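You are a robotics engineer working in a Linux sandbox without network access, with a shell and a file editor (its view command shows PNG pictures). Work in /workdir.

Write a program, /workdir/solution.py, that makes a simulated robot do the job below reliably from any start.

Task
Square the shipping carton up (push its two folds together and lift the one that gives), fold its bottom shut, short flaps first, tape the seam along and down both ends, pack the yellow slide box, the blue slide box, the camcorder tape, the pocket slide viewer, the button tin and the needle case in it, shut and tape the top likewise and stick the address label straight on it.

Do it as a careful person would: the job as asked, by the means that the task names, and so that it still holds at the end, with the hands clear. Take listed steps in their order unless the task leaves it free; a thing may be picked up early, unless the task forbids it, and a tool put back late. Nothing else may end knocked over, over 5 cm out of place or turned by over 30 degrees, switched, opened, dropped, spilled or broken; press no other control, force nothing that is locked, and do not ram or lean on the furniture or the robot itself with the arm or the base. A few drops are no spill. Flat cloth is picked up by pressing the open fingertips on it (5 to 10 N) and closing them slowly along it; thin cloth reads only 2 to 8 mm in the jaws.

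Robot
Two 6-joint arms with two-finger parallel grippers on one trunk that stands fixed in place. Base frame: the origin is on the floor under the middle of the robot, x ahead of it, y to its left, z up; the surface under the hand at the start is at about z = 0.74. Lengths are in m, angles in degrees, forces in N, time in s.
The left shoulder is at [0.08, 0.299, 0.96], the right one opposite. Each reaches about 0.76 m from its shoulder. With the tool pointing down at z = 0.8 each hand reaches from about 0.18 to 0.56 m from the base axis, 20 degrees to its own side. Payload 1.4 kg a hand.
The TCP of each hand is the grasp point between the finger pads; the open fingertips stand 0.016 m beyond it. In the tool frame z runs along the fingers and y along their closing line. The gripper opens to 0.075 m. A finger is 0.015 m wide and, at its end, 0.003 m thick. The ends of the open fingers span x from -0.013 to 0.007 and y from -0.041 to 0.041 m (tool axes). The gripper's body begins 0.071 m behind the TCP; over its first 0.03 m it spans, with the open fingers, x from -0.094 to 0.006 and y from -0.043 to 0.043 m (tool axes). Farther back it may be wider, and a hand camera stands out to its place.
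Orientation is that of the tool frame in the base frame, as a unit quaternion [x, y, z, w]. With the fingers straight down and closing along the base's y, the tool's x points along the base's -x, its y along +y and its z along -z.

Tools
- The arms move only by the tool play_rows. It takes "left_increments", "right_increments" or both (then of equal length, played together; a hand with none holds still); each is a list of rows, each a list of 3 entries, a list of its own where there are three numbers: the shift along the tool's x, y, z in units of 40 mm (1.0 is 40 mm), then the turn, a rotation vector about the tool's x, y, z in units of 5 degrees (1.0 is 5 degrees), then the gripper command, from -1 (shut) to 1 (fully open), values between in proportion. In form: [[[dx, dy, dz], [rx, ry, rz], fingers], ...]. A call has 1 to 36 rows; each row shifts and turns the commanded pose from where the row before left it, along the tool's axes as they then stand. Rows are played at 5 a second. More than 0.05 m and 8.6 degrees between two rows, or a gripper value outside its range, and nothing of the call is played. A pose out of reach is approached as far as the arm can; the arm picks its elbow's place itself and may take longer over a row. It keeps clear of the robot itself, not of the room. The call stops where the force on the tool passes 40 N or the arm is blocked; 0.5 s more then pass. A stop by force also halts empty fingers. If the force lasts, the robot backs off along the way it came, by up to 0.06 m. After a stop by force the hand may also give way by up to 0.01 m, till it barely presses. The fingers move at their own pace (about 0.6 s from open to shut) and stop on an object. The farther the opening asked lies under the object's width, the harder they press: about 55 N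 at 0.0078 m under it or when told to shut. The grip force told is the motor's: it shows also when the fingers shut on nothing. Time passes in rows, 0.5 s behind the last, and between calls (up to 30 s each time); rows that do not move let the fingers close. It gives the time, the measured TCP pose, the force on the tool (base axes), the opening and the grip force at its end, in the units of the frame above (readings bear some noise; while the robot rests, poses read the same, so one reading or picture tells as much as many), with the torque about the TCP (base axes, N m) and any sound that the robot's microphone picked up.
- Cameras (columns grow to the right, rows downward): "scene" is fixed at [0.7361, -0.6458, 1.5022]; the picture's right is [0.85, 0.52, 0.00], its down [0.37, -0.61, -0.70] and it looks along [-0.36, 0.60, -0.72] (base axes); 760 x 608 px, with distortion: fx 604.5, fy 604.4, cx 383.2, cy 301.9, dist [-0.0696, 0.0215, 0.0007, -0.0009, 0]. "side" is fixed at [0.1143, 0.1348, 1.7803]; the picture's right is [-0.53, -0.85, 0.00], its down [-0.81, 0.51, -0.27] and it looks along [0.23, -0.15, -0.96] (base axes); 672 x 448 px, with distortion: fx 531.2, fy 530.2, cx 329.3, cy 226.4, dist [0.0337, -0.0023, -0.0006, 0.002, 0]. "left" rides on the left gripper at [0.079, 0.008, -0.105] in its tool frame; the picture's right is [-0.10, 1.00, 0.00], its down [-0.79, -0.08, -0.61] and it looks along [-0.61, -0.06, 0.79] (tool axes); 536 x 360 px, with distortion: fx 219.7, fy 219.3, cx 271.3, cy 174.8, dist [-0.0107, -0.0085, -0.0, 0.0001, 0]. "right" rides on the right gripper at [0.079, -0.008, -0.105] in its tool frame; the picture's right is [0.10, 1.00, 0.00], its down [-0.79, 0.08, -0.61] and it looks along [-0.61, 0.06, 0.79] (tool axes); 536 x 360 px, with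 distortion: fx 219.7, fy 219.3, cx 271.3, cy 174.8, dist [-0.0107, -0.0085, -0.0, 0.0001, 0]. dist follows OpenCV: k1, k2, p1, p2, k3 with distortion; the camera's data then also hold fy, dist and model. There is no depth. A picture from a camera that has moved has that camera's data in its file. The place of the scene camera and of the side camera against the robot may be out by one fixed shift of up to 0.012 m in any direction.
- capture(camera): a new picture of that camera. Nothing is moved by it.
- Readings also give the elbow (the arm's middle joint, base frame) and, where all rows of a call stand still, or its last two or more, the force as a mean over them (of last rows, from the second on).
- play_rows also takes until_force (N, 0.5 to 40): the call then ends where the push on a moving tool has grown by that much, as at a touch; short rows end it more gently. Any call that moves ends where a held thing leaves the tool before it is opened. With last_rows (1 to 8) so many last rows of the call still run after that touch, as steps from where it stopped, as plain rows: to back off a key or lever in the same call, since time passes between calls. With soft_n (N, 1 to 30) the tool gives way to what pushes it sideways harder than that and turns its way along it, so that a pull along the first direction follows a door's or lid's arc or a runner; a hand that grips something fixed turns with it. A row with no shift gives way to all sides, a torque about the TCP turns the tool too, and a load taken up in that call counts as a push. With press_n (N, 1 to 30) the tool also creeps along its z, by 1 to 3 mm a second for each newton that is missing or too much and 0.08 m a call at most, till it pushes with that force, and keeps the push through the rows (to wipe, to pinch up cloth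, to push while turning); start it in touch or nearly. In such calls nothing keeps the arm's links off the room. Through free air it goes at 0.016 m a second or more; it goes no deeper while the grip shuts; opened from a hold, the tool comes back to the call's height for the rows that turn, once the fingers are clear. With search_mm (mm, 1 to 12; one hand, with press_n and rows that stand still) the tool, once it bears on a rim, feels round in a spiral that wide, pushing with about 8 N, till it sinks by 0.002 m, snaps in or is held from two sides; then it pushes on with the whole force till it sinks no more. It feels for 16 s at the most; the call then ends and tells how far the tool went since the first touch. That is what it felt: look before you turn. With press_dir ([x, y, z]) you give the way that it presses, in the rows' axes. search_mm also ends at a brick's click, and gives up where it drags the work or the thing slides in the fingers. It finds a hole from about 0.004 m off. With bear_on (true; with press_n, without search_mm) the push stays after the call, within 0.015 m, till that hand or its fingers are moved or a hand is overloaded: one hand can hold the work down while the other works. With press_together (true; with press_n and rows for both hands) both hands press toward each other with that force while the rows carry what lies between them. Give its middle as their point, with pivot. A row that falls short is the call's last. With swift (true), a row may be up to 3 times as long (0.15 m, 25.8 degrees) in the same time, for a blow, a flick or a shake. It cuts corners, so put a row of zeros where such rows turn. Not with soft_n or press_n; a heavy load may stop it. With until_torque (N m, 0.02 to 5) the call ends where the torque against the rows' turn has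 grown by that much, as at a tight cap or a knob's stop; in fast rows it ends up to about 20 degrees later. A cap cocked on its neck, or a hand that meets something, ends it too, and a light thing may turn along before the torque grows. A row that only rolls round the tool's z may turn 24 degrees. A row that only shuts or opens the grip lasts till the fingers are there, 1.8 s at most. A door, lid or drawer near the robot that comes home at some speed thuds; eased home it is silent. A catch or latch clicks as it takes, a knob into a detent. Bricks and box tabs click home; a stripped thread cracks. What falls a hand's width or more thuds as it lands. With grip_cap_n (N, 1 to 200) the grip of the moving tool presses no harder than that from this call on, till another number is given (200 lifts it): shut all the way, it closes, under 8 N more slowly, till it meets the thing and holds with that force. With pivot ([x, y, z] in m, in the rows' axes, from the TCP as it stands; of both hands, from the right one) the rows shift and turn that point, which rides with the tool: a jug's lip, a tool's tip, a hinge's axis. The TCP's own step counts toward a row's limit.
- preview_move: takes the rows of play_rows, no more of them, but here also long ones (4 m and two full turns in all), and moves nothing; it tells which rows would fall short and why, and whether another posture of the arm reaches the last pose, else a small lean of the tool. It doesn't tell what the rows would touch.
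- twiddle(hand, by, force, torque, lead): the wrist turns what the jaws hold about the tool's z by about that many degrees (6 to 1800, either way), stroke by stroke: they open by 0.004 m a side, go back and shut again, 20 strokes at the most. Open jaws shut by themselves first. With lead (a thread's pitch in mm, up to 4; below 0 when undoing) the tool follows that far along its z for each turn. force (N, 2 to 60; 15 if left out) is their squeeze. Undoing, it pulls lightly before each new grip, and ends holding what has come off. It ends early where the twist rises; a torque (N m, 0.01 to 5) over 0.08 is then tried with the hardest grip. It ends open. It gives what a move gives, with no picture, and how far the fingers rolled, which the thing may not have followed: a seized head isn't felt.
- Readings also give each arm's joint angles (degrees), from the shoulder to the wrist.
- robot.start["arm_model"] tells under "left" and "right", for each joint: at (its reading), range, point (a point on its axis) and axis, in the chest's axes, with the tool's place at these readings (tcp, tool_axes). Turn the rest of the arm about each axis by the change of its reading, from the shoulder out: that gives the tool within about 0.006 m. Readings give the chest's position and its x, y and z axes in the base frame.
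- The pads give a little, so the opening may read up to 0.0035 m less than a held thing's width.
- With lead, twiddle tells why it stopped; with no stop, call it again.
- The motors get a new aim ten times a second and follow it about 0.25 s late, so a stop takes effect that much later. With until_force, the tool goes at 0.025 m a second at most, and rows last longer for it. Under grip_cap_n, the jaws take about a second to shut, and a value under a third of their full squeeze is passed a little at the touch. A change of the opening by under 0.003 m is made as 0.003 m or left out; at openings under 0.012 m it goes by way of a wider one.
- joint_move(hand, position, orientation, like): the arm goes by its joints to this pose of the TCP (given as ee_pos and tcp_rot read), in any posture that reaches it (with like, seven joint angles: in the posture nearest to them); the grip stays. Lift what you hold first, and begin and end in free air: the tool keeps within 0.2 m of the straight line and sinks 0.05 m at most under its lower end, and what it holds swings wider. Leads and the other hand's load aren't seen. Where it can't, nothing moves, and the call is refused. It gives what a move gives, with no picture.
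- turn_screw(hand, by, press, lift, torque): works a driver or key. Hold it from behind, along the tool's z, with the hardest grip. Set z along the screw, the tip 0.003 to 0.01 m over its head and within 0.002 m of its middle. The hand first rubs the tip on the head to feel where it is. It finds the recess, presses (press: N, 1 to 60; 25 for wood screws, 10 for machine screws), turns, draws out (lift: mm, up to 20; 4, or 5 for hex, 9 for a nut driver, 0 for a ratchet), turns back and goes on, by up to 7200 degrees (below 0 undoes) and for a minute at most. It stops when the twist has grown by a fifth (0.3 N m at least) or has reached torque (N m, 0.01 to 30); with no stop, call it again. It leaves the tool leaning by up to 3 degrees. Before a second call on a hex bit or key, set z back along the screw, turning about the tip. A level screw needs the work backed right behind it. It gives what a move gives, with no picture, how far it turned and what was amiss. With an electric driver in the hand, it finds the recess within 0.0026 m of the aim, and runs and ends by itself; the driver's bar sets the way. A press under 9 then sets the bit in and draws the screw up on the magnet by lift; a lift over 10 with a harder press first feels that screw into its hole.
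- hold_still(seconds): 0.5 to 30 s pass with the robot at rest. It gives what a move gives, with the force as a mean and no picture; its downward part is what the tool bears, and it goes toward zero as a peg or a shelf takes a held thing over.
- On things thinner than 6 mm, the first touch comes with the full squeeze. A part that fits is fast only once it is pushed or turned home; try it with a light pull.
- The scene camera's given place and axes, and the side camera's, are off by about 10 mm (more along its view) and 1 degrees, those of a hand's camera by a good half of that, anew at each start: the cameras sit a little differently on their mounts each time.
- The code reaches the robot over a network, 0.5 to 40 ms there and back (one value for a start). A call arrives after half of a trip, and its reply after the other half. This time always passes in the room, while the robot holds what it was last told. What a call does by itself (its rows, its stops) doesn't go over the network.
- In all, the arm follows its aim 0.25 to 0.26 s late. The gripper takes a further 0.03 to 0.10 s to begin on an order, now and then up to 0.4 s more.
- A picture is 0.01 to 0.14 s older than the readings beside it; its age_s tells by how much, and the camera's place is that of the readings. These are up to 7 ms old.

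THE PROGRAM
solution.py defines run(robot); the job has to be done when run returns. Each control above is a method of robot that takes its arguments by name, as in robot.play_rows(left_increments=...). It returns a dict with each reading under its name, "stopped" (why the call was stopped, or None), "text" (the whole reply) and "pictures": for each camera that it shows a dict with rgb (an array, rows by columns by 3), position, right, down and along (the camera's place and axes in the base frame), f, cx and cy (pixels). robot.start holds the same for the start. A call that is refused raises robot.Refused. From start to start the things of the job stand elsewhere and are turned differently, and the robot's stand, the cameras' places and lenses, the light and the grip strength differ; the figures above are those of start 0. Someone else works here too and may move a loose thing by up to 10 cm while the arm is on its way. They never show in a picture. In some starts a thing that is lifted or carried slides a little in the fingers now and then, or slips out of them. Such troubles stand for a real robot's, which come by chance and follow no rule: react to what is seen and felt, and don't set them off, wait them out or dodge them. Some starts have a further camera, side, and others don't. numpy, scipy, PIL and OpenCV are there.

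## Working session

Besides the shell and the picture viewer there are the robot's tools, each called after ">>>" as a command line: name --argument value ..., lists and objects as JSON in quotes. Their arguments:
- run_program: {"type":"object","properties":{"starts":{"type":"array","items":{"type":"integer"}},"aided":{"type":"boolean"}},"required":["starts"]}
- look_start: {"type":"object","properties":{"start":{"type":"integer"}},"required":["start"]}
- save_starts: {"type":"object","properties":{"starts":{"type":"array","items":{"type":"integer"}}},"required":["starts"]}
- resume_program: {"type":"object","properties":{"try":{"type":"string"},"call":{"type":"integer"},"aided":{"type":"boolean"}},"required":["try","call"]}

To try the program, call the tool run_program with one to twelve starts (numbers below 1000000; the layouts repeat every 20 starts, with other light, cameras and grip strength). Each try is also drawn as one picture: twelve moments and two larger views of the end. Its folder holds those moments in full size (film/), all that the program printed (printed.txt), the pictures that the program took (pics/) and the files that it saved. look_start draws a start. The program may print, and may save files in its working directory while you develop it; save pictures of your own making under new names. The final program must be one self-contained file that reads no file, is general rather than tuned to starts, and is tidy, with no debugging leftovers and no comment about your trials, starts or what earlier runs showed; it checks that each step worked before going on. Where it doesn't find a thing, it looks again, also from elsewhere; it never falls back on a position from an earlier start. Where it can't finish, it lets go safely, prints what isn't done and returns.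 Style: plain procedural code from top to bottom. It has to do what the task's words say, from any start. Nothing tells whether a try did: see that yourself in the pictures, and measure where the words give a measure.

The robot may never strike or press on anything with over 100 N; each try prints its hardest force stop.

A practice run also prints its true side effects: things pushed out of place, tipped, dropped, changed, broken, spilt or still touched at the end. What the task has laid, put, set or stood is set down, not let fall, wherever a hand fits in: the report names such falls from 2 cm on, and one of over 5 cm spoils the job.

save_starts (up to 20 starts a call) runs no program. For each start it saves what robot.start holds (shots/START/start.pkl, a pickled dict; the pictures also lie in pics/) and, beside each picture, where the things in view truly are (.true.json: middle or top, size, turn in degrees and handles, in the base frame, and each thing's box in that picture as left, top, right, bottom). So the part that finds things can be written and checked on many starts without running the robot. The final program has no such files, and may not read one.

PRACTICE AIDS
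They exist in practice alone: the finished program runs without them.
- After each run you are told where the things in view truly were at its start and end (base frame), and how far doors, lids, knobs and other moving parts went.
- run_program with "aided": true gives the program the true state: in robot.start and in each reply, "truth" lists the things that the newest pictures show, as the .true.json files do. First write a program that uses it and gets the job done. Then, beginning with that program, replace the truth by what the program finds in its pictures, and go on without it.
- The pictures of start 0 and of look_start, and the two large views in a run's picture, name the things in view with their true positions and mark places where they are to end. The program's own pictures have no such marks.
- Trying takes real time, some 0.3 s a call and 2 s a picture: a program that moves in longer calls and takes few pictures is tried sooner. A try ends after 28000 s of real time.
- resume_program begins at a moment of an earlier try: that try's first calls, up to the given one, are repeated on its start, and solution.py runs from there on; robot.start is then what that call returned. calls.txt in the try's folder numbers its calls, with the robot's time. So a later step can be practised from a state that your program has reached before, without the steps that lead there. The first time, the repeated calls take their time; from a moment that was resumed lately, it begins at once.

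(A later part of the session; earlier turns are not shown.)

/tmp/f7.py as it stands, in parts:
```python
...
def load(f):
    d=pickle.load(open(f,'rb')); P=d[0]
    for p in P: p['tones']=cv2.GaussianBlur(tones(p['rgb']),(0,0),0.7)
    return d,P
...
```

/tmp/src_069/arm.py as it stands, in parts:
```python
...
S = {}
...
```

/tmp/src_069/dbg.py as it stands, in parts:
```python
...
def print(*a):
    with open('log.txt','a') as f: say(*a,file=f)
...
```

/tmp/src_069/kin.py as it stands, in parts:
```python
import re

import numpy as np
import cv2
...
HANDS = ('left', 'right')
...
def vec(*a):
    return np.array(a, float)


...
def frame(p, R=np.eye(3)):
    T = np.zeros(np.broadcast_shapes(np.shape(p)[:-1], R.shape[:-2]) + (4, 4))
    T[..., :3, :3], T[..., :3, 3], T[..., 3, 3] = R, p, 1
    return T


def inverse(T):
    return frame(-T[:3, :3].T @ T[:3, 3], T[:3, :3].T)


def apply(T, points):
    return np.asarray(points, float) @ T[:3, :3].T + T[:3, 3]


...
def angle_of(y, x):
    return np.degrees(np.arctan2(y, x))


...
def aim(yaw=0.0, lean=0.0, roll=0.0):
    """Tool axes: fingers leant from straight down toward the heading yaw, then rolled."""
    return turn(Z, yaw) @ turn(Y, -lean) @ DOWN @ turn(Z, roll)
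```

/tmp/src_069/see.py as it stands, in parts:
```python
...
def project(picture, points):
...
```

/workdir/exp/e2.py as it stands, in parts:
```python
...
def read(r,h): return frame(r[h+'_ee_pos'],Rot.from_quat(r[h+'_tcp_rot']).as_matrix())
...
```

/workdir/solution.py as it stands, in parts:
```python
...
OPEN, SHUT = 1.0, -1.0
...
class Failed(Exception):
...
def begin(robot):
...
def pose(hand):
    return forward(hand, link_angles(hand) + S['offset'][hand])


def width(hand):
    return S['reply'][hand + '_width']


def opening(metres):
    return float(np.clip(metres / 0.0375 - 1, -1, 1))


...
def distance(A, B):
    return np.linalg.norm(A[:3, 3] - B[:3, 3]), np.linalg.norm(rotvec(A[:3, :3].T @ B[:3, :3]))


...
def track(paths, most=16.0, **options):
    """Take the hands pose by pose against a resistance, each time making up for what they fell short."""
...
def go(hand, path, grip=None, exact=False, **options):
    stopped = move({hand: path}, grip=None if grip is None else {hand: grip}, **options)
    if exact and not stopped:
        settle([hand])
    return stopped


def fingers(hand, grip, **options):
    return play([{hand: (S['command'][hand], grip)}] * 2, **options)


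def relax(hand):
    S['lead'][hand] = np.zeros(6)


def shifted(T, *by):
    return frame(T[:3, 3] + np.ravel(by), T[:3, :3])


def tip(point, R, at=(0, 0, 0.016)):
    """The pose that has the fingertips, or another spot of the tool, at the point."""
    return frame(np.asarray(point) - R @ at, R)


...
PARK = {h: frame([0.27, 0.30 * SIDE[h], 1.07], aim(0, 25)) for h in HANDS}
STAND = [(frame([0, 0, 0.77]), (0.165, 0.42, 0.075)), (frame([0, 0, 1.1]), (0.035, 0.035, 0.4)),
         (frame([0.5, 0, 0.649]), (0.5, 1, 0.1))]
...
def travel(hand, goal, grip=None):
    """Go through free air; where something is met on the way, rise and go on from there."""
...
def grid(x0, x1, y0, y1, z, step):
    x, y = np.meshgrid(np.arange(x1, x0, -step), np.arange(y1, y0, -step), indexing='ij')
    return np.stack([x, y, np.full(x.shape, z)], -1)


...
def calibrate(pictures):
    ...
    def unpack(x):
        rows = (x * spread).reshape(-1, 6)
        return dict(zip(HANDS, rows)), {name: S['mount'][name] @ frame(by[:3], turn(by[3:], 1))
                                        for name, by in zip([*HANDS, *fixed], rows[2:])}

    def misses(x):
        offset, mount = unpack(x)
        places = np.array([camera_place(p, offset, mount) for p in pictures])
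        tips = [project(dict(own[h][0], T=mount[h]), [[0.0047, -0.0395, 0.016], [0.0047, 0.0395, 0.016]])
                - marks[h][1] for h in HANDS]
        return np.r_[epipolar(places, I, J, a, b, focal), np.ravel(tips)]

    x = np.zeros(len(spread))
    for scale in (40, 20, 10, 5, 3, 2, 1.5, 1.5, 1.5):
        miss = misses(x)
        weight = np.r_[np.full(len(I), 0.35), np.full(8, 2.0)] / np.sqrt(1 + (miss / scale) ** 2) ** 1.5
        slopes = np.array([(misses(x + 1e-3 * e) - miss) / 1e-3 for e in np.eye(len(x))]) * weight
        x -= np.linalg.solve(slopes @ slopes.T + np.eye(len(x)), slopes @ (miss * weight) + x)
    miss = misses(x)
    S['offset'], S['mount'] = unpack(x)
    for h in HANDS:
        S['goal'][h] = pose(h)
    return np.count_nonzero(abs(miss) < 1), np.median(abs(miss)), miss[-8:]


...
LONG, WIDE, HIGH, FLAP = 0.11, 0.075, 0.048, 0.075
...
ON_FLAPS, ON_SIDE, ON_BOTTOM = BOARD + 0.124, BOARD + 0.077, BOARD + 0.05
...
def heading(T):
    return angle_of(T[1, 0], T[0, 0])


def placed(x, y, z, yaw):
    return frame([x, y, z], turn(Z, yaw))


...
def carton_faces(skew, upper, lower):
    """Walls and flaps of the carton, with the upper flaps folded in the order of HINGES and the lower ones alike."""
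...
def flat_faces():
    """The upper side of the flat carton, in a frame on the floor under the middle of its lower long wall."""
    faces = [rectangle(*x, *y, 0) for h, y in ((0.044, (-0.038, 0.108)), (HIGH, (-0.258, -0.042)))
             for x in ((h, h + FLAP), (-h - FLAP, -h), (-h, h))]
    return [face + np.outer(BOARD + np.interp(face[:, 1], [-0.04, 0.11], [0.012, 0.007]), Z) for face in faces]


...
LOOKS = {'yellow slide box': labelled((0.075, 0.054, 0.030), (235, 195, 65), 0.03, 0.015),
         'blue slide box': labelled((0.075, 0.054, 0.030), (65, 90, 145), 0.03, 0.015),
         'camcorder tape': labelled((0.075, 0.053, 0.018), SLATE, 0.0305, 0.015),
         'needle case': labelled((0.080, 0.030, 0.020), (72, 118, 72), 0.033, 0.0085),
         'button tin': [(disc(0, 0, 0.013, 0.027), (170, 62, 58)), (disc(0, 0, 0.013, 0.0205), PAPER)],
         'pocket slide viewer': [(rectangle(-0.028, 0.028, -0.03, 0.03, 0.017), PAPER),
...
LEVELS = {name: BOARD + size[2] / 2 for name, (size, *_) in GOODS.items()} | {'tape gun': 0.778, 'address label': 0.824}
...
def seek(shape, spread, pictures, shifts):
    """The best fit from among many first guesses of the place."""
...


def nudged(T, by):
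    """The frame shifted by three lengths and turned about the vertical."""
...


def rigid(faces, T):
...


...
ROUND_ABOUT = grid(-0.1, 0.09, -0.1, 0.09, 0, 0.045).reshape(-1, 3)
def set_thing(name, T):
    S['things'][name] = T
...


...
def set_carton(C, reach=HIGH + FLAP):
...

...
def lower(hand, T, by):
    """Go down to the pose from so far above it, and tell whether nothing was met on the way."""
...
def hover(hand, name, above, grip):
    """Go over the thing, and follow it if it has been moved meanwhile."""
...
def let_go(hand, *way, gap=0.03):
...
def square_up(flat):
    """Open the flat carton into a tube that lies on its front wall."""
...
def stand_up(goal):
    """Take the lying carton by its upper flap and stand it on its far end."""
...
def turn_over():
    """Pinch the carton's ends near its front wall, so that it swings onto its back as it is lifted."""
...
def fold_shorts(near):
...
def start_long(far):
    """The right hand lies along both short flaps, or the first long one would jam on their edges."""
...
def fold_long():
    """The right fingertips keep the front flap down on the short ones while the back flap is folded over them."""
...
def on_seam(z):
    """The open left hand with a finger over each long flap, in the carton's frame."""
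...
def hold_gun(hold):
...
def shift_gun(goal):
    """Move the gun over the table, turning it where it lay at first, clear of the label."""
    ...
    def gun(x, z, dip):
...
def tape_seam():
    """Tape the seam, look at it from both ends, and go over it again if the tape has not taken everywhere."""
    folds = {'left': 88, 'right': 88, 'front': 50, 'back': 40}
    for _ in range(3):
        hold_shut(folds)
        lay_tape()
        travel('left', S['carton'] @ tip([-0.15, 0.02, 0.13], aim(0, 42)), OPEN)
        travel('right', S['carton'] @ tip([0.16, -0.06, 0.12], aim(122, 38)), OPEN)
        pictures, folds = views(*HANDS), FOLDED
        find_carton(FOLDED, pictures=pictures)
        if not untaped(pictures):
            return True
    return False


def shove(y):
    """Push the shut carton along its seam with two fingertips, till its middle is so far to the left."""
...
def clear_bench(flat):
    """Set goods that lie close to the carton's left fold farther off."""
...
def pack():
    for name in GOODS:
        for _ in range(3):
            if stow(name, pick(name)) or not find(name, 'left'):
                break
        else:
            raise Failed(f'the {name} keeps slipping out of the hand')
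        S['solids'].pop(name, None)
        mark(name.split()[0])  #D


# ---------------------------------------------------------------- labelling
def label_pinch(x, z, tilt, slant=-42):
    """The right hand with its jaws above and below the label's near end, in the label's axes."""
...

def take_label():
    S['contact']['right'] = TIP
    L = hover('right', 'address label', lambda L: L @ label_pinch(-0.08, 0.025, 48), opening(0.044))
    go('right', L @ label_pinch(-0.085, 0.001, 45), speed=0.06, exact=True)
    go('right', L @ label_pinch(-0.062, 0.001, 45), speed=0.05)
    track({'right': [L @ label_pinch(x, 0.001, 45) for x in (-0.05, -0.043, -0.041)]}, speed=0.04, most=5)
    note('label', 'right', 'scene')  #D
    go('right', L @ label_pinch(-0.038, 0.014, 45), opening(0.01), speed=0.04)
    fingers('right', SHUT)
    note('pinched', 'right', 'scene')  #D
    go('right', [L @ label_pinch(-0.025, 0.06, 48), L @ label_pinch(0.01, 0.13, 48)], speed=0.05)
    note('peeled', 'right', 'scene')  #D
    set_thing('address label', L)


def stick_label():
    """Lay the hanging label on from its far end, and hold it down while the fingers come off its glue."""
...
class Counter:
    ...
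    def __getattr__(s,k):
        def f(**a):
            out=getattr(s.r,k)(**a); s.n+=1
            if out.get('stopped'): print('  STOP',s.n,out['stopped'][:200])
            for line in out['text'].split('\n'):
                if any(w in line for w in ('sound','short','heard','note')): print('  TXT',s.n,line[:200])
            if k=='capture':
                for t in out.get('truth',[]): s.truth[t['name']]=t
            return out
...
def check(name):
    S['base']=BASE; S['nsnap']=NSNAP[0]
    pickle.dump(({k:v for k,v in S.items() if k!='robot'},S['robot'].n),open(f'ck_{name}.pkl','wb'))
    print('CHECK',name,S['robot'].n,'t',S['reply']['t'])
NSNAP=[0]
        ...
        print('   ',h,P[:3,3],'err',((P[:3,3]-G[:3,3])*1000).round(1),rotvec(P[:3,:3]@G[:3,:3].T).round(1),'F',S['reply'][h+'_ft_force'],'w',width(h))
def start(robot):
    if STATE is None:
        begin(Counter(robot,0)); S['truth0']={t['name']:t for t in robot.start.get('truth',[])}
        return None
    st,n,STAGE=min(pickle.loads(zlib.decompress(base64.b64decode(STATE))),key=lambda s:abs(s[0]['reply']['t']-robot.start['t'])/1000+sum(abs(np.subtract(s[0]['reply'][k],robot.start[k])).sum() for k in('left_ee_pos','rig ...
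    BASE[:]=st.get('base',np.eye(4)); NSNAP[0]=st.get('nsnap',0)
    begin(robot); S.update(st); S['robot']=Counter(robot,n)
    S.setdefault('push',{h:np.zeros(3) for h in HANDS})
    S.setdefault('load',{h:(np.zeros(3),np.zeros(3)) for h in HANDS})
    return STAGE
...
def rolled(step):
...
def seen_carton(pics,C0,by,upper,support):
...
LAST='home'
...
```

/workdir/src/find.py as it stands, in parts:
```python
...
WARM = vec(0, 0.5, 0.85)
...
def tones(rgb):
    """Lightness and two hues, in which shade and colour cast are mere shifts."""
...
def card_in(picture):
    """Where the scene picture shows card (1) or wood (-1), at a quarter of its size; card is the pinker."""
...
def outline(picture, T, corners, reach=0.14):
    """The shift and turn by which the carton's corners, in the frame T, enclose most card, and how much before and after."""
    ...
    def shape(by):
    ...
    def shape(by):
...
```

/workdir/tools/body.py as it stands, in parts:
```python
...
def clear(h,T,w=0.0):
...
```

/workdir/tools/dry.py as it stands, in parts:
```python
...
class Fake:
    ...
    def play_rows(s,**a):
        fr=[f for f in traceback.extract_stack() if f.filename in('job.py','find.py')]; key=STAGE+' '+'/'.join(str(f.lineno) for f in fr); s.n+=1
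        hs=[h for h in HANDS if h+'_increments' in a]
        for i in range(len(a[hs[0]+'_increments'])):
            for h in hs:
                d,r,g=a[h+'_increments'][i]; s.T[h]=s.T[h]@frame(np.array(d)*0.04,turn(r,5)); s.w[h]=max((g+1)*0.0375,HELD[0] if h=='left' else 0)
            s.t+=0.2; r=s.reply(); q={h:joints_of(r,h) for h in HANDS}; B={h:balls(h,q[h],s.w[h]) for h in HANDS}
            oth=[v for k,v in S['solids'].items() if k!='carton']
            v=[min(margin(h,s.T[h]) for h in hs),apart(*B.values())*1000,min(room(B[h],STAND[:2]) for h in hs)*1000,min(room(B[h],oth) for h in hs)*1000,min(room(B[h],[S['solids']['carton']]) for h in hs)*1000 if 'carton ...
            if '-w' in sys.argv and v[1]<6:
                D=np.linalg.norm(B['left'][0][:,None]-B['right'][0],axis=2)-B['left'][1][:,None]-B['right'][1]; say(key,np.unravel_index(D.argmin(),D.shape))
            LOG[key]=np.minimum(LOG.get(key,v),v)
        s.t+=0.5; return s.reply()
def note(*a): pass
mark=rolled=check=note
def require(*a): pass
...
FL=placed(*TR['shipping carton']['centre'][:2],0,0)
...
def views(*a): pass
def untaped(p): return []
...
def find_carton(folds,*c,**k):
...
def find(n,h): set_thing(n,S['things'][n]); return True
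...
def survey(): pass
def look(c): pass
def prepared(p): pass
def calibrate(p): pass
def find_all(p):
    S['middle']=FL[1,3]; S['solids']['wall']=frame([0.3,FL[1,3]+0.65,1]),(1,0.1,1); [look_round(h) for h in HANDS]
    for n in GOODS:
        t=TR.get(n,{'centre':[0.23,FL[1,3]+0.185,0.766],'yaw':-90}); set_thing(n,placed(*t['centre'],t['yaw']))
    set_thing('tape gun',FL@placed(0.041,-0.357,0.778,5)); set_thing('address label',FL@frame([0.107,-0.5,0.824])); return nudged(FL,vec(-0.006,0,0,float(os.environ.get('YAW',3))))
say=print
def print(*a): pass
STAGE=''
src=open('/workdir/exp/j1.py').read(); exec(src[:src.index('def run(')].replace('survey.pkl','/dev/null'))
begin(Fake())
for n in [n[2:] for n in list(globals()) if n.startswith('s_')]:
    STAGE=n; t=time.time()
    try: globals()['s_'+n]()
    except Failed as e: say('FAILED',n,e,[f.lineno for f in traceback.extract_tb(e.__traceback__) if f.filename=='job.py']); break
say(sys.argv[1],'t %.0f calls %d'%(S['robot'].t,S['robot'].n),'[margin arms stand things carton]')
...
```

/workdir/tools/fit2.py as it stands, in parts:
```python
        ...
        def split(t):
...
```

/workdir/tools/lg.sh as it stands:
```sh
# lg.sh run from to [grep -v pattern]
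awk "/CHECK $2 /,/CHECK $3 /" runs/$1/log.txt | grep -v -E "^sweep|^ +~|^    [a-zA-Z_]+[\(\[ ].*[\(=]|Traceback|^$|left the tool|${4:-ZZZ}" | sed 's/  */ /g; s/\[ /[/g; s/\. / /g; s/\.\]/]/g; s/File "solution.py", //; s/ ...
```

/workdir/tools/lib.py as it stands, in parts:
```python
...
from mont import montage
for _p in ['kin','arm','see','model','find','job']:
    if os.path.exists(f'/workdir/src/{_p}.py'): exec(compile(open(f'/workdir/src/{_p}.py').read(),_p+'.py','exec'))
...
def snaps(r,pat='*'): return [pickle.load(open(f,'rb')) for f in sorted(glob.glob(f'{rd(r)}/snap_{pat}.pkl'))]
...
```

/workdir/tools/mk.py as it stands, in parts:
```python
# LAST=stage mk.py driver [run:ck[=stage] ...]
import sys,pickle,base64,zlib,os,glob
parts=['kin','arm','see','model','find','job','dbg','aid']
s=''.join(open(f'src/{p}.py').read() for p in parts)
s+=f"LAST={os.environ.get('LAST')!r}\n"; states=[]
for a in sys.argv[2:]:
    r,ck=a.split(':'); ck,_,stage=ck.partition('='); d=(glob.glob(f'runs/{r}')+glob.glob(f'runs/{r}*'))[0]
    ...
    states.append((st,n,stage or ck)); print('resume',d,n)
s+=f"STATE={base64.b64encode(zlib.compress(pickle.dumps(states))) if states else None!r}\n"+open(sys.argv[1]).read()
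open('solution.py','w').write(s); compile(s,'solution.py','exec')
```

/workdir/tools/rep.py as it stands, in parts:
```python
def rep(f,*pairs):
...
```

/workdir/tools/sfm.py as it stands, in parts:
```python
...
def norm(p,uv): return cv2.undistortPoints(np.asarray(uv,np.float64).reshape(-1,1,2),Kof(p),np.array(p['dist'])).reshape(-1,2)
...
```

View /workdir/v/m.png

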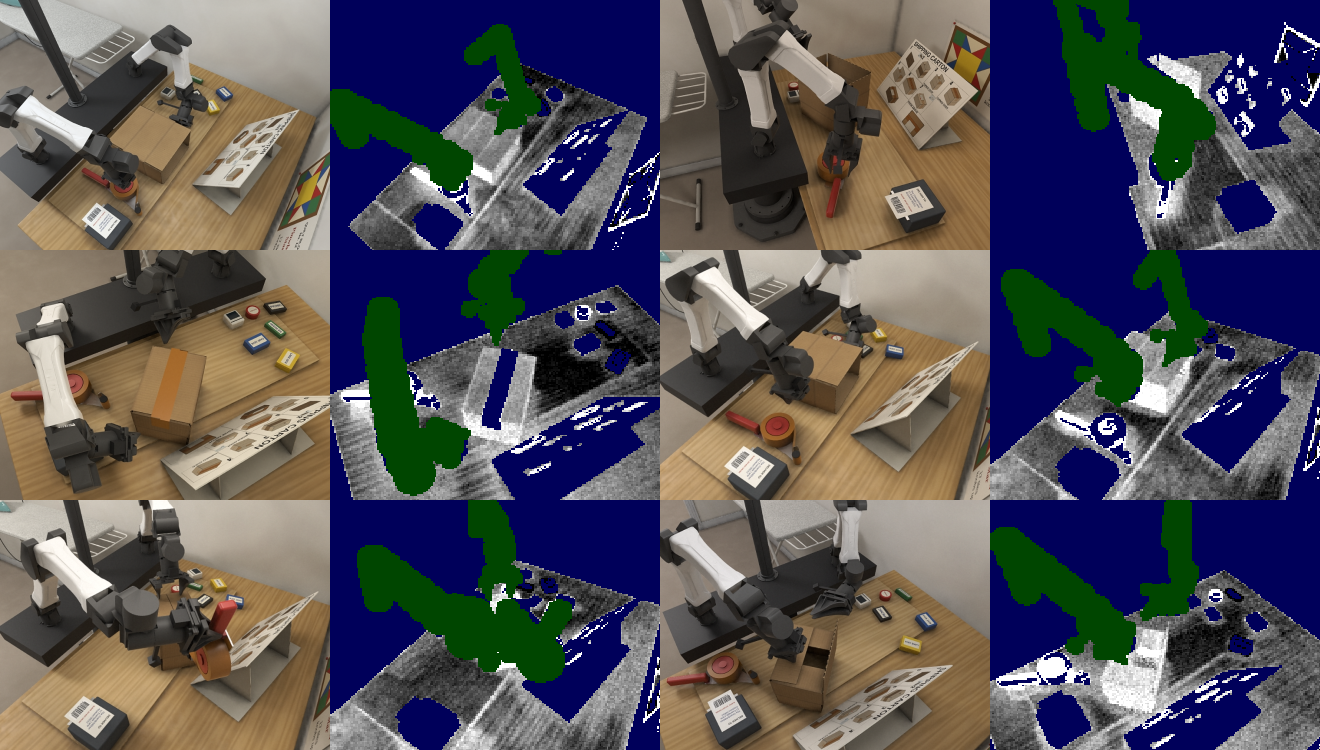

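```bash
cd /workdir && cat > /tmp/f8.py <<'E'
exec(open('/workdir/tools/lib.py').read())
import glob
A=[];B=[]
for s in (4,8,10,13,17,0):
    for f in sorted(glob.glob(f'runs/069_start{s}/snap_0[0-3]*_carton.pkl')+glob.glob(f'runs/069_start{s}/snap_*_flat.pkl')):
        d=pickle.load(open(f,'rb')); p=d[0][0]; S.update(d[5])
        off=cv2.resize(tones(p['rgb']),None,fx=.25,fy=.25,interpolation=cv2.INTER_AREA)-S['wood']['scene']
        cl=cv2.resize(p['clear'],off.shape[1::-1],interpolation=cv2.INTER_NEAREST)>0
        br=cv2.erode((abs(off@WARM)<0.22).astype(np.uint8),np.ones((3,3)))>0
        hull=lambda V: cv2.fillConvexPoly(np.zeros(cl.shape,np.uint8),cv2.convexHull(project(p,V).astype(np.int32)-1),1,shift=2)>0
        V=np.vstack(d[4]); ins=hull(V); near=cv2.dilate(ins.astype(np.uint8),np.ones((51,51)))>0
        w=off[near&~ins&cl&br]; m=np.median(off[br&cl],0); A.append(off[ins&cl&br]-m); B.append(w-m)
a,b=np.vstack(A),np.vstack(B); w=np.linalg.solve(np.cov(a.T)+np.cov(b.T),a.mean(0)-b.mean(0)); w/=w[1]; print(w)
for w in (w,vec(0,1,-.6),vec(.02,1,-.6),vec(.03,1,-.7)):
    best=min((np.mean(a@w<t)+np.mean(b@w>t),t) for t in np.arange(0,.04,.002)); t=best[1]
    print(w,best,'worst card',np.sort([np.mean(x@w<t) for x in A])[-5:],'worst wood',np.sort([np.mean(x@w>t) for x in B])[-5:])
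E
python3 /tmp/f8.py
```

```text
[-2.332  1.     0.068]
[-2.332  1.     0.068] (np.float64(0.5996806257246801), np.float64(0.038)) worst card [0.675 0.678 0.68  0.697 0.736] worst wood [0.623 0.624 0.624 0.627 0.647]
[ 0.   1.  -0.6] (np.float64(0.2609910441885474), np.float64(0.01)) worst card [0.454 0.471 0.511 0.534 0.548] worst wood [0.276 0.297 0.371 0.38  0.427]
[ 0.02  1.   -0.6 ] (np.float64(0.2675858002204751), np.float64(0.008)) worst card [0.365 0.385 0.401 0.412 0.438] worst wood [0.272 0.306 0.374 0.379 0.427]
[ 0.03  1.   -0.7 ] (np.float64(0.2936007569977842), np.float64(0.008)) worst card [0.301 0.318 0.33  0.349 0.35 ] worst wood [0.346 0.381 0.463 0.481 0.496]
```

```bash
cd /workdir && sh tools/lg.sh 069_start10 taped2 home | cut -c1-260; ls runs/069_start10 | grep snap_1[12] | tr '\n' ' '; ls runs/069_start10/pics | tail -22 | grep png | tr '\n' ' '
```

```text
CHECK taped2 824 t 934.7
112 carton [.438 -.103 .799] -56.3 by [-0 -1 3] -.2 th 92 [90 89 87 89] s.49 vs truth [6 12 -0] 1.4 tilt 0 bbf=90 btf=90 fbf=90 ftf=90 ltf=90 rtf=90
113 carton [.386 -.025 .799] -58.0 by [-11 17 -1] -1.8 th 92 [91 89 89 89] s.54 vs truth [4 13 -0] 1.7 tilt 0 bbf=90 btf=90 fbf=90 ftf=90 ltf=90 rtf=90
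CHECK shoved 843 t 954.0
114 address label [.439 -.4 .823] 3 [.91 .67] vs truth [17 14 -1] 2 tilt 0
115 label [.446, .004, .799] -6.0 90 bbf=90 btf=90 ltf=90 lw=88 rtf=90 | l [.278 .298 1.056] e[1 -2 1] f[-2 0 4] w74.9 r [.399 -.408 .825] e[1 0 0] f[-2 0 1] w43.7
116 pinched [.446, .004, .799] -6.0 90 bbf=90 btf=90 ltf=90 lw=88 rtf=90 | l [.278 .298 1.056] e[1 -2 0] f[-2 0 4] w74.9 r [.401 -.409 .84 ] e[-1 -1 3] f[-1 0 0] w.4
117 peeled [.446, .004, .799] -6.0 90 btf=90 ftf=90 ltf=89 lw=88 rtf=89 | l [.278 .298 1.056] e[1 -2 0] f[-2 0 4] w74.9 r [.444 -.41 .951] e[-6 -4 -2] f[-6 3 4] w.4
118 carton [.385 -.026 .799] -57.9 by [-0 -1 0] .1 th 92 [88 91 88 88] s.54 vs truth [4 12 -0] 1.8 tilt 0 bbf=90 btf=90 fbf=90 ftf=90 ltf=89 lw=88 rtf=89
119 over [.446, .004, .799] -6.0 90 bbf=90 btf=90 fbf=90 ftf=90 ltf=89 lw=88 rtf=89 | l [.278 .298 1.056] e[1 -2 0] f[-2 0 4] w74.9 r [.396 -.042 .945] e[-1 0 0] f[-3 -6 0] w.4
120 laid [.446, .004, .799] -6.0 90 bbf=90 btf=90 fbf=90 ftf=90 ltf=89 rtf=89 | l [.278 .299 1.056] e[1 -1 0] f[-2 0 4] w74.9 r [.413 -.056 .873] e[5 4 11] f[-3 -6 0] w.4
121 out [.446, .004, .799] -6.0 90 bbf=90 btf=90 fbf=90 ftf=90 lbf=89 ltf=89 lw=88 rtf=89 | l [.377 -.014 .853] e[-1 -1 4] f[2 -2 -16] w.0 r [.436 -.104 .924] e[0 0 14] f[-2 -3 0] w12.1
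122 pressed [.446, .004, .799] -6.0 90 bbf=90 btf=90 ftf=90 lbf=89 ltf=89 lw=88 rtf=89 | l [.377 -.014 .853] e[0 -1 4] f[2 -2 -16] w.0 r [.407 -.061 .853] e[-1 0 3] f[-2 -3 -5] w.0
123 stuck [.446, .004, .799] -6.0 90 bbf=90 btf=90 ftf=90 lbf=89 ltf=90 lw=88 rtf=90 | l [.377 -.013 .908] e[-1 0 -1] f[-1 1 3] w.0 r [.41 -.061 .921] e[1 0 11] f[-2 -4 2] w.0
CHECK label 891 t 999.0
124 tape gun [.261 -.382 .778] 66 [.73 .79] vs truth [17 7 0] 1 tilt 0
CHECK home 915 t 1027.9
snap_110_carton.pkl snap_111_tape.pkl snap_112_carton.pkl snap_113_carton.pkl snap_114_label.pkl snap_115_label.pkl snap_116_pinched.pkl snap_117_peeled.pkl snap_118_carton.pkl snap_119_over.pkl snap_120_laid.pkl snap_121_out.pkl snap_122_pressed.pkl snap_123_stuck.pkl snap_124_gun.pkl 897_right.png 898_scene.png 900_right.png 901_scene.png 907_right.png 908_scene.png 912_scene.png 915_scene.png 916_left.png 919_scene.png 920_right.png 
```

```bash
cd /workdir && cat > /tmp/f9.py <<'E'
exec(open('/workdir/tools/lib.py').read())
ims=[]
for k,cams in ((116,'r'),(117,'rs'),(119,'r'),(123,'sl')):
    d=snaps('069_start10',f'{k}_*')[0]
    for c in cams: ims+= [cv2.resize(p['rgb'],(480,340)) for p in d[0] if p['name'][0]==c]
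cv2.imwrite('v/m.png',np.vstack([np.hstack(ims[:3]),np.hstack(ims[3:6])])[...,::-1])
E
python3 /tmp/f9.py; stat -c '%y %n' runs/069_start10/ck_cal.pkl runs/069_start10/ck_home.pkl runs/069_start0/film.png runs/069_start5/film.png runs/069_start10/film.png runs/069_start8/film.png runs/069_start4/film.png
```

```text
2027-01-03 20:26:49.612259208 +0000 runs/069_start10/ck_cal.pkl
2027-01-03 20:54:31.467542064 +0000 runs/069_start10/ck_home.pkl
1970-01-01 00:00:00.000000000 +0000 runs/069_start0/film.png
1970-01-01 00:00:00.000000000 +0000 runs/069_start5/film.png
1970-01-01 00:00:00.000000000 +0000 runs/069_start10/film.png
1970-01-01 00:00:00.000000000 +0000 runs/069_start8/film.png
1970-01-01 00:00:00.000000000 +0000 runs/069_start4/film.png
```

View /workdir/v/m.png

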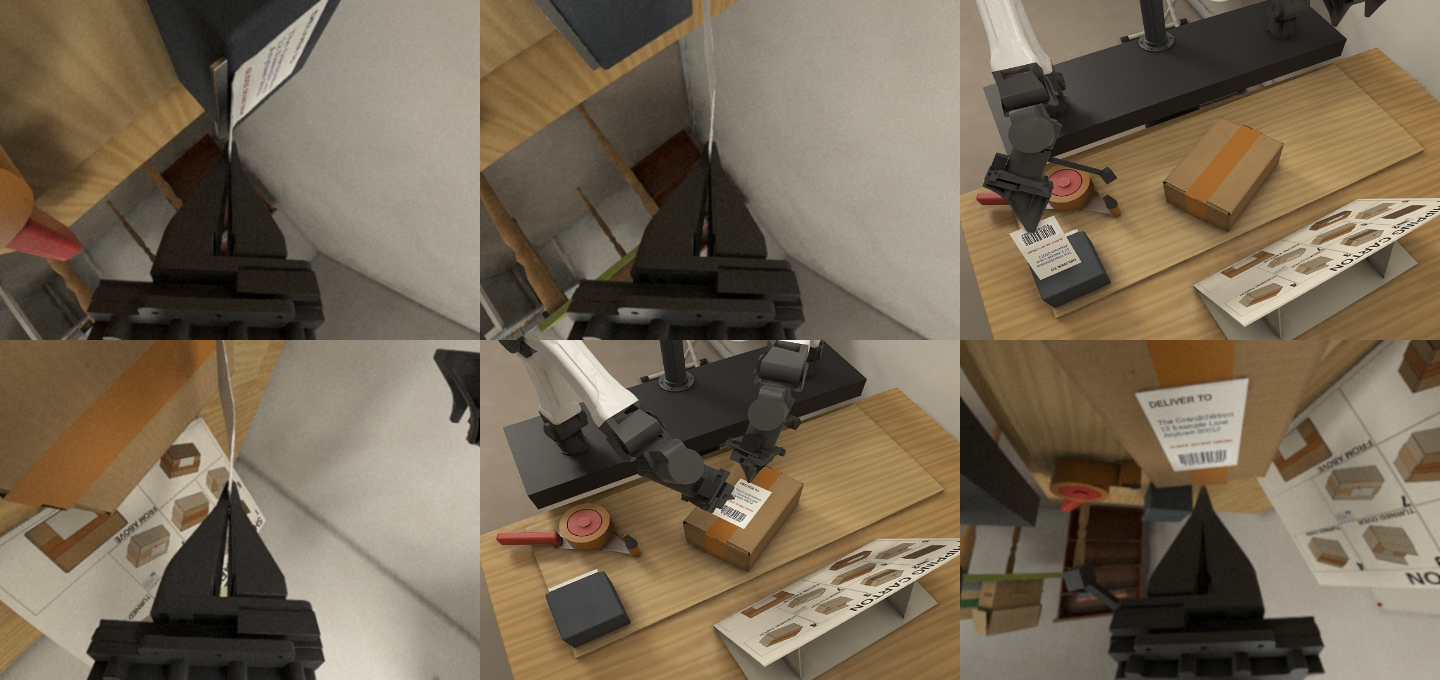

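```bash
cd /workdir && head -20 src/kin.py && cat > /tmp/e2.py <<'E'
import sys; sys.path.insert(0,'/workdir/tools')
from rep import rep
rep('arm','''    hands = list(steps[0])
    while steps:
        rows, last''','''    hands = list(steps[0])
    for _ in range(12 + len(steps) // 30):
        rows, last''',
'''            require(by < 0.06, f'the {hand} arm is at the end of its reach')
    return None
''','''            require(by < 0.06, f'the {hand} arm is at the end of its reach')
        if not steps:
            return None
    raise Failed('an arm keeps falling short of its way')
''')
rep('find','''    pink, brown = off @ (0, 1, -0.6), abs(off @ WARM) < 0.22
    pink -= np.percentile(pink[brown], 40)
    card = np.where(brown & (pink < 0.11), np.clip((pink - 0.022) / 0.012, -1, 1), -0.15)
''','''    pink, brown = off @ (0.01, 1, -0.6), abs(off @ WARM) < 0.22
    pink -= np.percentile(pink[brown], 35)
    card = np.where(brown & (pink < 0.11), np.clip((pink - 0.019) / 0.012, -1, 1), -0.15 * (off @ WARM < 0))
''','''def outline(picture, T, corners, reach=0.14):
    """The shift and turn by which the carton's corners, in the frame T, enclose most card, and how much before and after."""
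    card, best = card_in(picture), np.zeros(4)

    def enclosed(by):
        hull = cv2.convexHull(project(picture, apply(nudged(T, by), corners)).astype(np.int32) - 1)
''','''def outline(scenes, T, faces, reach=0.14):
    """The nudge of the frame by which its faces cover most card, and the share of card before and after."""
    card, best = np.clip(sum(card_in(p) for p in scenes), -1, 1), np.zeros(4)

    def enclosed(by):
        hull = cv2.convexHull(project(scenes[0], apply(nudged(T, by), np.vstack(faces))).astype(np.int32) - 1)
''','''ROUND_ABOUT = grid(-0.1, 0.09, -0.1, 0.09, 0, 0.045).reshape(-1, 3)
''','',
'''    shape, spread = rigid(flat_faces(), np.eye(4)), (0.015, 0.015, 0.004, 2)
    by, _ = seek(shape, spread, pictures[::4], grid(0.28, 0.35, -0.2, 0.3, 0, 0.035).reshape(-1, 3))
    by, support = fit(shape, spread, pictures, (0.012, 0.006), by)
    saw('flat', pictures[-1:], placed(*by), support)  #D
    require(support > 0.22, 'the flat carton is nowhere to be seen')
''','''    scenes = pictures[-1:]
    for aside in (frame([0.24, -0.5, 1.02], aim(-45, 15)), frame([0.38, 0, 1.1], aim(45, 35)), PARK['right'], None):
        by, _, share = outline(scenes, frame(0.3 * X), flat_faces(), 0.315)
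        if share > 0.7 or aside is None:
            break
        travel('right', aside)
        scenes.append(prepared(look('scene')))
    require(share > 0.3, 'the flat carton is nowhere to be seen')
    by, support = fit(rigid(flat_faces(), np.eye(4)), (0.01, 0.01, 0.004, 3), pictures, guess=by + [0.3, 0, 0, 0])
    saw('flat', pictures[-1:], placed(*by), share, support)  #D
''','''    spread = (0.012, 0.012, 0.002, 3, 5)
    by, support = max((fit(shape, spread, pictures, guess=vec(0, 0, 0, 0, a)) for a in (1, 16)), key=lambda f: f[1])
    if support < 0.25:
        by, support = max((by, support), seek(shape, spread, pictures, ROUND_ABOUT), key=lambda f: f[1])
''','''    far = moved(pictures, flat, flat_faces())
    by, support = max((fit(shape, (0.012, 0.012, 0.002, 3, 5), pictures, guess=np.r_[far, a]) for a in (1, 16)),
                      key=lambda found: found[1])
''','''def find_flat(flat):''','''def moved(pictures, T, faces):
    """Roughly how far the carton is from where it should be, if its outline clearly says so."""
    by, before, after = outline(pictures[:1], T, faces)
    if after > max(0.35, before + 0.2): print('    MOVED', by, before, after)  #D
    return by * (after > max(0.35, before + 0.2))


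def find_flat(flat):''','''    by, support = fit(shape, spread, pictures)
    if support < 0.38:
        far, better = seek(shape, spread, pictures, ROUND_ABOUT)
        print('    seek', by, support, far, better)  #D
        by = far if better > support + 0.06 else by
''','''    by, support = fit(shape, spread, pictures)
    far = moved(pictures, C, carton_faces(S['skew'], upper, 90 * S['turned']))
    if far.any():
        by, support = max((by, support), fit(shape, spread, pictures, guess=np.r_[far, np.zeros(5)]), key=lambda found: found[1])
''','''    seen_carton(pictures, C, by, upper, support)  #D
''','''    seen_carton(pictures, C, by, upper, support)  #D
    require(support > 0.25, 'the carton is not as it should be')
''','for s in (-0.153, -0.13, *np.linspace(-0.1, 0.1, 11), 0.13, 0.153):','for s in (-0.15, -0.125, *np.linspace(-0.1, 0.1, 11), 0.125, 0.15):')
rep('job','''def stand_up(goal):
    """Take the lying carton by its upper flap and stand it on its far end."""
''','''def stand_up(goal, tries=4):
    """Take the lying carton by its upper flap and stand it on its far end."""
    require(tries, 'the lying carton cannot be made out')
''','return stand_up(goal)','return stand_up(goal, tries - 1)',
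'return tip([-0.075, 0, z], aim(0, 22))','return tip([-0.018, 0, z], aim(0, np.interp(z, [0.05, 0.13], [33, 40])))',
'''    roll([(0.124, z, 108) for z in (-0.002, 0.008, 0.02, 0.032, 0.04)], -7 * X)
    wall = np.clip(apply(inverse(S['carton']) @ pose('right'), S['contact']['right'])[0], 0.118, 0.128)
    roll([(wall - 0.003, 0.05, 108)], -2 * X)
    roll([(wall - 0.007, 0.064, 105), (wall - 0.017, 0.066, 105), (wall - 0.022, 0.064, 103)], 0 * X)
    roll([(x, 0.062, 100) for x in np.linspace(wall - 0.023, 0.035, 6)], -8 * Z)
''','''    roll([(0.124, -0.002, 108)], -6.5 * X)
    set_carton(S['carton'] @ frame(np.clip(roller()[0] - 0.125, -0.008, 0.008) * X), HIGH)
    roll([(0.124, z, 108) for z in (0.008, 0.02, 0.032, 0.04)], -7 * X)
    roll([(0.122, 0.05, 108)], -2 * X)
    roll([(0.118, 0.064, 105), (0.108, 0.066, 105)], 0 * X)
    for _ in range(4):
        roll([(0.101, 0.065, 103)], 0 * X)
        if abs(roller()[0] - 0.101) < 0.003:
            break
    roll([(x, 0.062, 100) for x in np.linspace(0.1, 0.04, 6)], -8 * Z)
''','''    def roll(steps, force):
        for step in steps:
            track({'right': gun(*step)}, push={'right': S['carton'][:3, :3] @ force}, speed=0.06, most=6)
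            rolled(step)  #D
''','''    def roller():
        return apply(inverse(S['carton']) @ pose('right'), S['contact']['right'])

    def roll(steps, force):
        for x, z, dip in steps:
            track({'right': gun(x, z, dip)}, push={'right': S['carton'][:3, :3] @ force}, speed=0.06, most=6)
            rolled((x, z, dip))  #D
            require(np.linalg.norm(roller() - [x, 0, z]) < 0.035, 'the carton gave way under the tape gun')
''',
'''    go('left', [S['carton'] @ on_seam(0.075), shifted(edge, 0, 0, 0.025)], SHUT''','''    go('left', [S['carton'] @ shifted(on_seam(0.075), -0.02, 0, 0), shifted(edge, 0, 0, 0.025)], SHUT''',
"S['carton'] @ tip([0.16, -0.06, 0.12], aim(122, 38)), OPEN)","S['carton'] @ tip([0.19, -0.045, 0.06], aim(85, 42, 90)), OPEN)",
'''    L = hover('right', 'address label', lambda L: L @ label_pinch(-0.08, 0.025, 48), opening(0.044))
    go('right', L @ label_pinch(-0.085, 0.001, 45), speed=0.06, exact=True)
    go('right', L @ label_pinch(-0.062, 0.001, 45), speed=0.05)
    track({'right': [L @ label_pinch(x, 0.001, 45) for x in (-0.05, -0.043, -0.041)]}, speed=0.04, most=5)
    note('label', 'right', 'scene')  #D
    go('right', L @ label_pinch(-0.038, 0.014, 45), opening(0.01), speed=0.04)
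    fingers('right', SHUT)
    note('pinched', 'right', 'scene')  #D
    go('right', [L @ label_pinch(-0.025, 0.06, 48), L @ label_pinch(0.01, 0.13, 48)], speed=0.05)
    note('peeled', 'right', 'scene')  #D
    set_thing('address label', L)
''','''    for deeper in (0, 0.004, 0.008):
        L = hover('right', 'address label', lambda L: L @ label_pinch(-0.08, 0.025, 48), opening(0.044))
        go('right', L @ label_pinch(-0.085, 0.001, 45), speed=0.06, exact=True)
        go('right', L @ label_pinch(-0.062, 0.001, 45), speed=0.05)
        track({'right': [L @ label_pinch(x + deeper, 0.001, 45) for x in (-0.05, -0.043, -0.041)]}, speed=0.04, most=5)
        note('label', 'right', 'scene')  #D
        go('right', L @ label_pinch(deeper - 0.038, 0.014, 45), opening(0.01), speed=0.04)
        fingers('right', SHUT)
        go('right', [L @ label_pinch(-0.025, 0.06, 48), L @ label_pinch(0.01, 0.13, 48)], speed=0.05)
        note('peeled', 'right', 'scene')  #D
        set_thing('address label', L)
        if width('right') > 0.0002 or not find('address label', 'right'):
            return
    raise Failed('the hand did not get hold of the label')
''','''    note('stuck', 'scene', 'left')  #D
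''','''    travel('right', PARK['right'], OPEN)
    pictures = views('left')
    by, support = fit(rigid([LOOKS['address label'][1][0]], top), (0.012, 0.008, 0.001, 5), pictures)
    saw('address label', pictures, nudged(top, by), support); print('    LABEL', by)  #D
    require(support > 0.4 and abs(by[3]) < 10, 'the label does not lie straight on the carton')
''',
# what is carried can be put back
'''    hold_gun(hold)
    go('right', shifted(G @ hold, 0, 0, 0.04), speed=0.08)
''','''    hold_gun(hold)
    S['taken at'] = G @ hold
    go('right', shifted(G @ hold, 0, 0, 0.04), speed=0.08)
''','''                hold = inverse(G) @ pose('left')
''','''                hold, S['taken at'] = inverse(G) @ pose('left'), pose('left')
''')
E
python3 /tmp/e2.py; cat > src/run.py <<'E'


# ---------------------------------------------------------------- the job

def get_ready():
    """Learn the arms' and cameras' errors, find the things and choose the places to work at."""
    pictures = survey()
    calibrate(pictures)
    S['flat'] = flat = find_all(pictures)
    S['turned'], S['gun home'] = 0, S['things']['tape gun']
    S['bay'] = np.interp(flat[1, 3], [-0.11, 0, 0.16, 0.3], [-0.1, -0.065, -0.065, 0.075])
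    S['far'] = max(-0.1, flat[1, 3] - 0.265)
    yaw, y = np.clip(heading(S['things']['address label']), -5, 5), S['bay'] - 0.315
    STAND[0] = placed(0, 0, 0.77, yaw), STAND[0][1]
    S['gun aside'] = placed(0.256 - y * np.radians(yaw), y, LEVELS['tape gun'], angle_of(y + 0.255, 0.2) + 98)


def open_carton():
    clear_bench(S['flat'])
    mark('clear')  #D
    square_up(S['flat'])


def stand_on_flaps():
    stand_up(placed(0.35, max(S['bay'], S['gun home'][1, 3] + 0.24), ON_FLAPS, -62))
    shift_gun(S['gun aside'])
    find_carton({}, *HANDS)


def fold_shut():
    level = (ON_FLAPS, ON_BOTTOM)[S['turned']]
    fold_shorts(placed((0.34, 0.37)[S['turned']], S['bay'], level, -62))
    mark('shorts')  #D
    start_long(placed(0.44, S['far'], level, (-46, -52)[S['turned']]))
    mark('started')  #D
    fold_long()


def stand_on_bottom():
    turn_over()
    S['turned'], S['skew'] = 1, 0
    find_carton({}, *HANDS)
    stand_up(placed(0.325, S['bay'], ON_BOTTOM, -58))
    find_carton({}, 'left')


def put_label_on():
    clear_of_gun = S['gun home'][1, 3] + 0.22
    if S['carton'][1, 3] < clear_of_gun - 0.01:
        shove(clear_of_gun)
    take_label()
    stick_label()


def tidy_up():
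    travel('left', PARK['left'], OPEN)
    for _ in range(3):
        shift_gun(S['gun home'])
        require(find('tape gun', 'right'), 'the tape gun is nowhere to be seen')
        far, angle = distance(S['things']['tape gun'], S['gun home'])
        if far < 0.025 and angle < 12:
            return travel('right', PARK['right'])
    raise Failed('the tape gun does not stay in its place')


def let_be():
    """Take the pushes off, put back what is carried and bring the hands clear."""
    for hand in HANDS[::-1]:
        with suppress(Failed, S['robot'].Refused):
            relax(hand)
            go(hand, pose(hand), least=4)
    for hand in HANDS[::-1]:
        with suppress(Failed, S['robot'].Refused):
            if hand in S['carried']:
                go(hand, shifted(pose(hand), 0, 0, 0.04), speed=0.08)
                travel(hand, shifted(S['taken at'], 0, 0, 0.05))
                lower(hand, shifted(S['taken at'], 0, 0, 0.003), 0.045)
                S['load'][hand] = np.zeros(3), np.zeros(3)
                del S['carried'][hand]
            let_go(hand, gap=width(hand) + 0.02)
            travel(hand, PARK[hand])


def run(robot):
    todo = [('find the things', get_ready), ('square the carton up', open_carton), ('stand it up', stand_on_flaps),
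            ('fold the bottom shut', fold_shut), ('tape the bottom', tape_seam), ('turn the carton over', stand_on_bottom),
            ('pack the goods', pack), ('fold the top shut', fold_shut), ('tape the top', tape_seam),
            ('stick the label on', put_label_on), ('put the tape gun back', tidy_up)]
    begin(robot)
    todo = start(robot, todo)  #D
    try:
        while todo:
            todo[0][1]()
            check(NAMES[todo[0][0]])  #D
            del todo[0]
    except (Failed, robot.Refused) as trouble:
        failed(trouble)  #D
        say(f'Stopped: {trouble}. Not done: ' + ', '.join(task for task, _ in todo) + '.')
        let_be()
E
python3 - <<'E'
import sys; sys.path.insert(0,'/workdir/tools')
from rep import rep
rep('job','''    take_label()
    ahead''','''    ahead''','''        if not untaped(pictures):
            return True
    return False
''','''        if not untaped(pictures):
            return
    say('Not done: some of the seam still looks bare after three strips of tape.')
''','''        mark(name.split()[0])  #D
''','''        mark(name.split()[0])  #D
    find_carton({}, 'left')
''')
rep('see','''    miss = misses(x)
    S['offset'], S['mount'] = unpack(x)''','''    require(np.count_nonzero(abs(misses(x)) < 1) > 500, 'the pictures of the bench do not fit together')
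    print('cal', np.count_nonzero(abs(misses(x)) < 1))  #D
    S['offset'], S['mount'] = unpack(x)''','''    return np.count_nonzero(abs(miss) < 1), np.median(abs(miss)), miss[-8:]
''','')
rep('kin','import re\n','import re\nfrom contextlib import suppress\n')
rep('dbg','''            out=getattr(s.r,k)(**a); s.n+=1
''','''            if s.n>1900 or time.time()-T0>4200: raise SystemExit('budget')
            out=getattr(s.r,k)(**a); s.n+=1
''','say=print\n','say=print; T0=time.time()\n',"'t',S['reply']['t'])","'t',S['reply']['t'],'wall',round(time.time()-T0))",
'def start(robot):\n','''NAMES={}
def start(robot,todo):
    names='cal tube stood folded taped upright packed folded2 taped2 label home'.split(); NAMES.update(zip([t for t,_ in todo],names))
    st=start_state(robot); return todo[names.index(st)+1 if st else 0:names.index(LAST or 'home')+1]
def failed(e):
    import traceback; print('FAILED',e,[f.name for f in traceback.extract_tb(e.__traceback__)][1:]); note('failed','scene','left','right')
def start_state(robot):
''')
rep('/workdir/tools/mk.py',"'job','dbg','aid']","'job','run','dbg','aid']",'sys.argv[2:]','sys.argv[1:]','+open(sys.argv[1]).read()','','# LAST=stage mk.py driver','# LAST=stage mk.py')
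rep('/workdir/tools/lib.py',"'find','job']","'find','job','run']")
rep('/workdir/tools/dry.py','''src=open('/workdir/exp/j1.py').read(); exec(src[:src.index('def run(')].replace('survey.pkl','/dev/null'))
begin(Fake())
for n in [n[2:] for n in list(globals()) if n.startswith('s_')]:
    STAGE=n; t=time.time()
    try: globals()['s_'+n]()
''','''begin(Fake())
for f in (get_ready,open_carton,stand_on_flaps,fold_shut,tape_seam,stand_on_bottom,pack,fold_shut,tape_seam,put_label_on,tidy_up):
    STAGE=n=f.__name__+str(S.get('turned',''))
    try: f()
''',"set_thing('tape gun',FL@placed(0.041,-0.357,0.778,5)); set_thing('address label',FL@frame([0.107,-0.5,0.824])); return nudged(FL,vec(-0.006,0,0,float(os.environ.get('YAW',3))))",
"""set_thing('tape gun',FL@placed(0.041,-0.357,0.778,5)); set_thing('address label',FL@frame([0.107,-0.5,0.824])); M=placed(0,0,0,float(os.environ.get('YAW',3)))
    for n,T in S['things'].items(): set_thing(n,M@T)
    return M@FL
def fit(*a,**k): return np.zeros(4),1
def saw(*a): pass""","HELD[0] if h=='left' else 0)","HELD[0] if h=='left' else 0.0004)","'/'.join(str(f.lineno) for f in fr)","fr[-1].name+' '+'/'.join(str(f.lineno) for f in fr[-2:]) if fr else STAGE")
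E
cat > tools/final.py <<'E'
# clean build
import re
s=''.join(open(f'src/{p}.py').read() for p in ['kin','arm','see','model','find','job','run'])
s=''.join(l for l in s.splitlines(True) if not l.rstrip().endswith('#D'))
s=re.sub(r'\bsay\(','print(',s)
open('solution.py','w').write(s); compile(s,'solution.py','exec')
import ast,builtins
t=ast.parse(s); d={n.id for n in ast.walk(t) if isinstance(n,ast.Name) and isinstance(n.ctx,ast.Store)}|{n.name for n in ast.walk(t) if isinstance(n,(ast.FunctionDef,ast.ClassDef,ast.ExceptHandler))}|{n.arg for n in ast.walk(t) if isinstance(n,ast.arg)}|{(a.asname or a.name) for n in ast.walk(t) if isinstance(n,(ast.Import,ast.ImportFrom)) for a in n.names}
u={n.id for n in ast.walk(t) if isinstance(n,ast.Name) and isinstance(n.ctx,ast.Load)}
print('undefined',u-d-set(dir(builtins)),'unused',d-u-{'_','run',None},len(s.splitlines()),'lines, longest',max(map(len,s.splitlines())))
E
python3 tools/final.py; for y in 4 -4; do for l in 8 5; do YAW=$y python3 tools/dry.py $l > /tmp/d_${l}_$y.txt 2>&1 & done; wait; done; cat /tmp/d_8_4.txt /tmp/d_5_-4.txt
```

```text
import re

import numpy as np
import cv2
from scipy.spatial.transform import Rotation as Rot
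from scipy.optimize import least_squares

HANDS = ('left', 'right')
SIDE = {'left': 1.0, 'right': -1.0}
X, Y, Z = np.eye(3)
DOWN = np.diag([-1.0, 1.0, -1.0])
LIMITS = np.array([[-148, 148], [-88, 118], [-70, 85], [-88, 88], [-88, 88], [-118, 118]], float)
LINKS = np.array([[0.02, 0, 0], [0, 0, 0.264], [0.245, 0, 0.06], [0.074, 0, 0], [0.1663, 0, 0], [0, 0, -0.044]])
SHOULDERS = {hand: np.array([0.06, 0.3 * SIDE[hand], 0.96]) for hand in HANDS}
AXES = (Z, Y, Y, Y, Z, X)
TOOL_AT_ZERO = np.array([[0, 0, 1.0], [0, 1, 0], [-1, 0, 0]])
# The robot's base, in a frame that is made level with the bench once that has been seen.
BASE = np.eye(4)


undefined set() unused {'on_plane'} 1755 lines, longest 143
8 t 726 calls 480 [margin arms stand things carton]
   get_ready look_round 195 [  5 339 123 101 999]
   open_carton0 lift_fold 126/89 [ 33 167 114   0 999]
   open_carton0 press_down 90/66 [ 39 164 113  -6 999]
   open_carton0 press_down 90/67 [ 42 164 113  -6 999]
   open_carton0 lift_fold 126/99 [ 37 179 112 -11 999]
   open_carton0 lift_fold 126/108 [ 18 156  98 -17 999]
   fold_shut0 take_flap 277/50 [  4  75 129 163  23]
   fold_shut0 take_flap 281/50 [ 27 101  91  -2  20]
   fold_shut0 start_long 292 [  4  76 126 203  21]
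   tape_seam0 roll 451/417 [ 39  14  32 163 999]
   tape_seam0 roll 452/417 [ 32  10  29 134 999]
   tape_seam0 roll 454/417 [ 34   5  39 135 999]
   tape_seam0 lay_tape 472/456 [ 35  13  28 125 999]
   fold_shut1 fold_long 339 [  1 139  69 131 999]
   tape_seam1 roll 451/417 [ 24  14  36 263 999]
   tape_seam1 roll 452/417 [ 18  10  32 257 999]
   tape_seam1 roll 454/417 [ 20   3  41 271 999]
   tape_seam1 lay_tape 472/456 [ 20  12  32 261 999]
5 t 766 calls 504 [margin arms stand things carton]
   get_ready look_round 195 [  5 339 123 176 999]
   open_carton0 press_down 90/66 [ 42 158 111  -5 999]
   open_carton0 press_down 90/67 [ 46 160 111  -5 999]
   open_carton0 lift_fold 126/99 [ 48 159 112 -11 999]
   open_carton0 lift_fold 126/108 [ 38 112 104 -15 999]
   stand_on_flaps0 stand_up 190 [  4 277  22 133 999]
   fold_shut0 fold_short 273/256 [  5  57 109 159 999]
   fold_shut0 take_flap 277/50 [  4  77 129 156  23]
   fold_shut0 start_long 292 [  4  74 126 187  22]
   tape_seam0 roll 451/417 [ 39  14  32 274 999]
   tape_seam0 roll 452/417 [ 32  10  29 258 999]
   tape_seam0 roll 454/417 [ 34   5  39 253 999]
   tape_seam0 lay_tape 472/456 [ 35  13  28 194 999]
   pack1 hover 523/27 [  4 133  25  31  31]
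   fold_shut1 fold_long 339 [  1 139  55 249 999]
   tape_seam1 roll 451/417 [ 24  14  36 264 999]
   tape_seam1 roll 452/417 [ 18  10  32 256 999]
   tape_seam1 roll 454/417 [ 20   3  41 248 999]
   tape_seam1 lay_tape 472/456 [ 20  12  32 187 999]
   put_label_on1 shove 493 [ 46 348 114  -2 999]
   put_label_on1 hover 614/27 [  0 349  91  28  59]
   put_label_on1 take_label 615 [  0 448  66   2 999]
   put_label_on1 take_label 616 [  1 454  71   4 999]
   put_label_on1 take_label 617 [  5 458  89   9 999]
```

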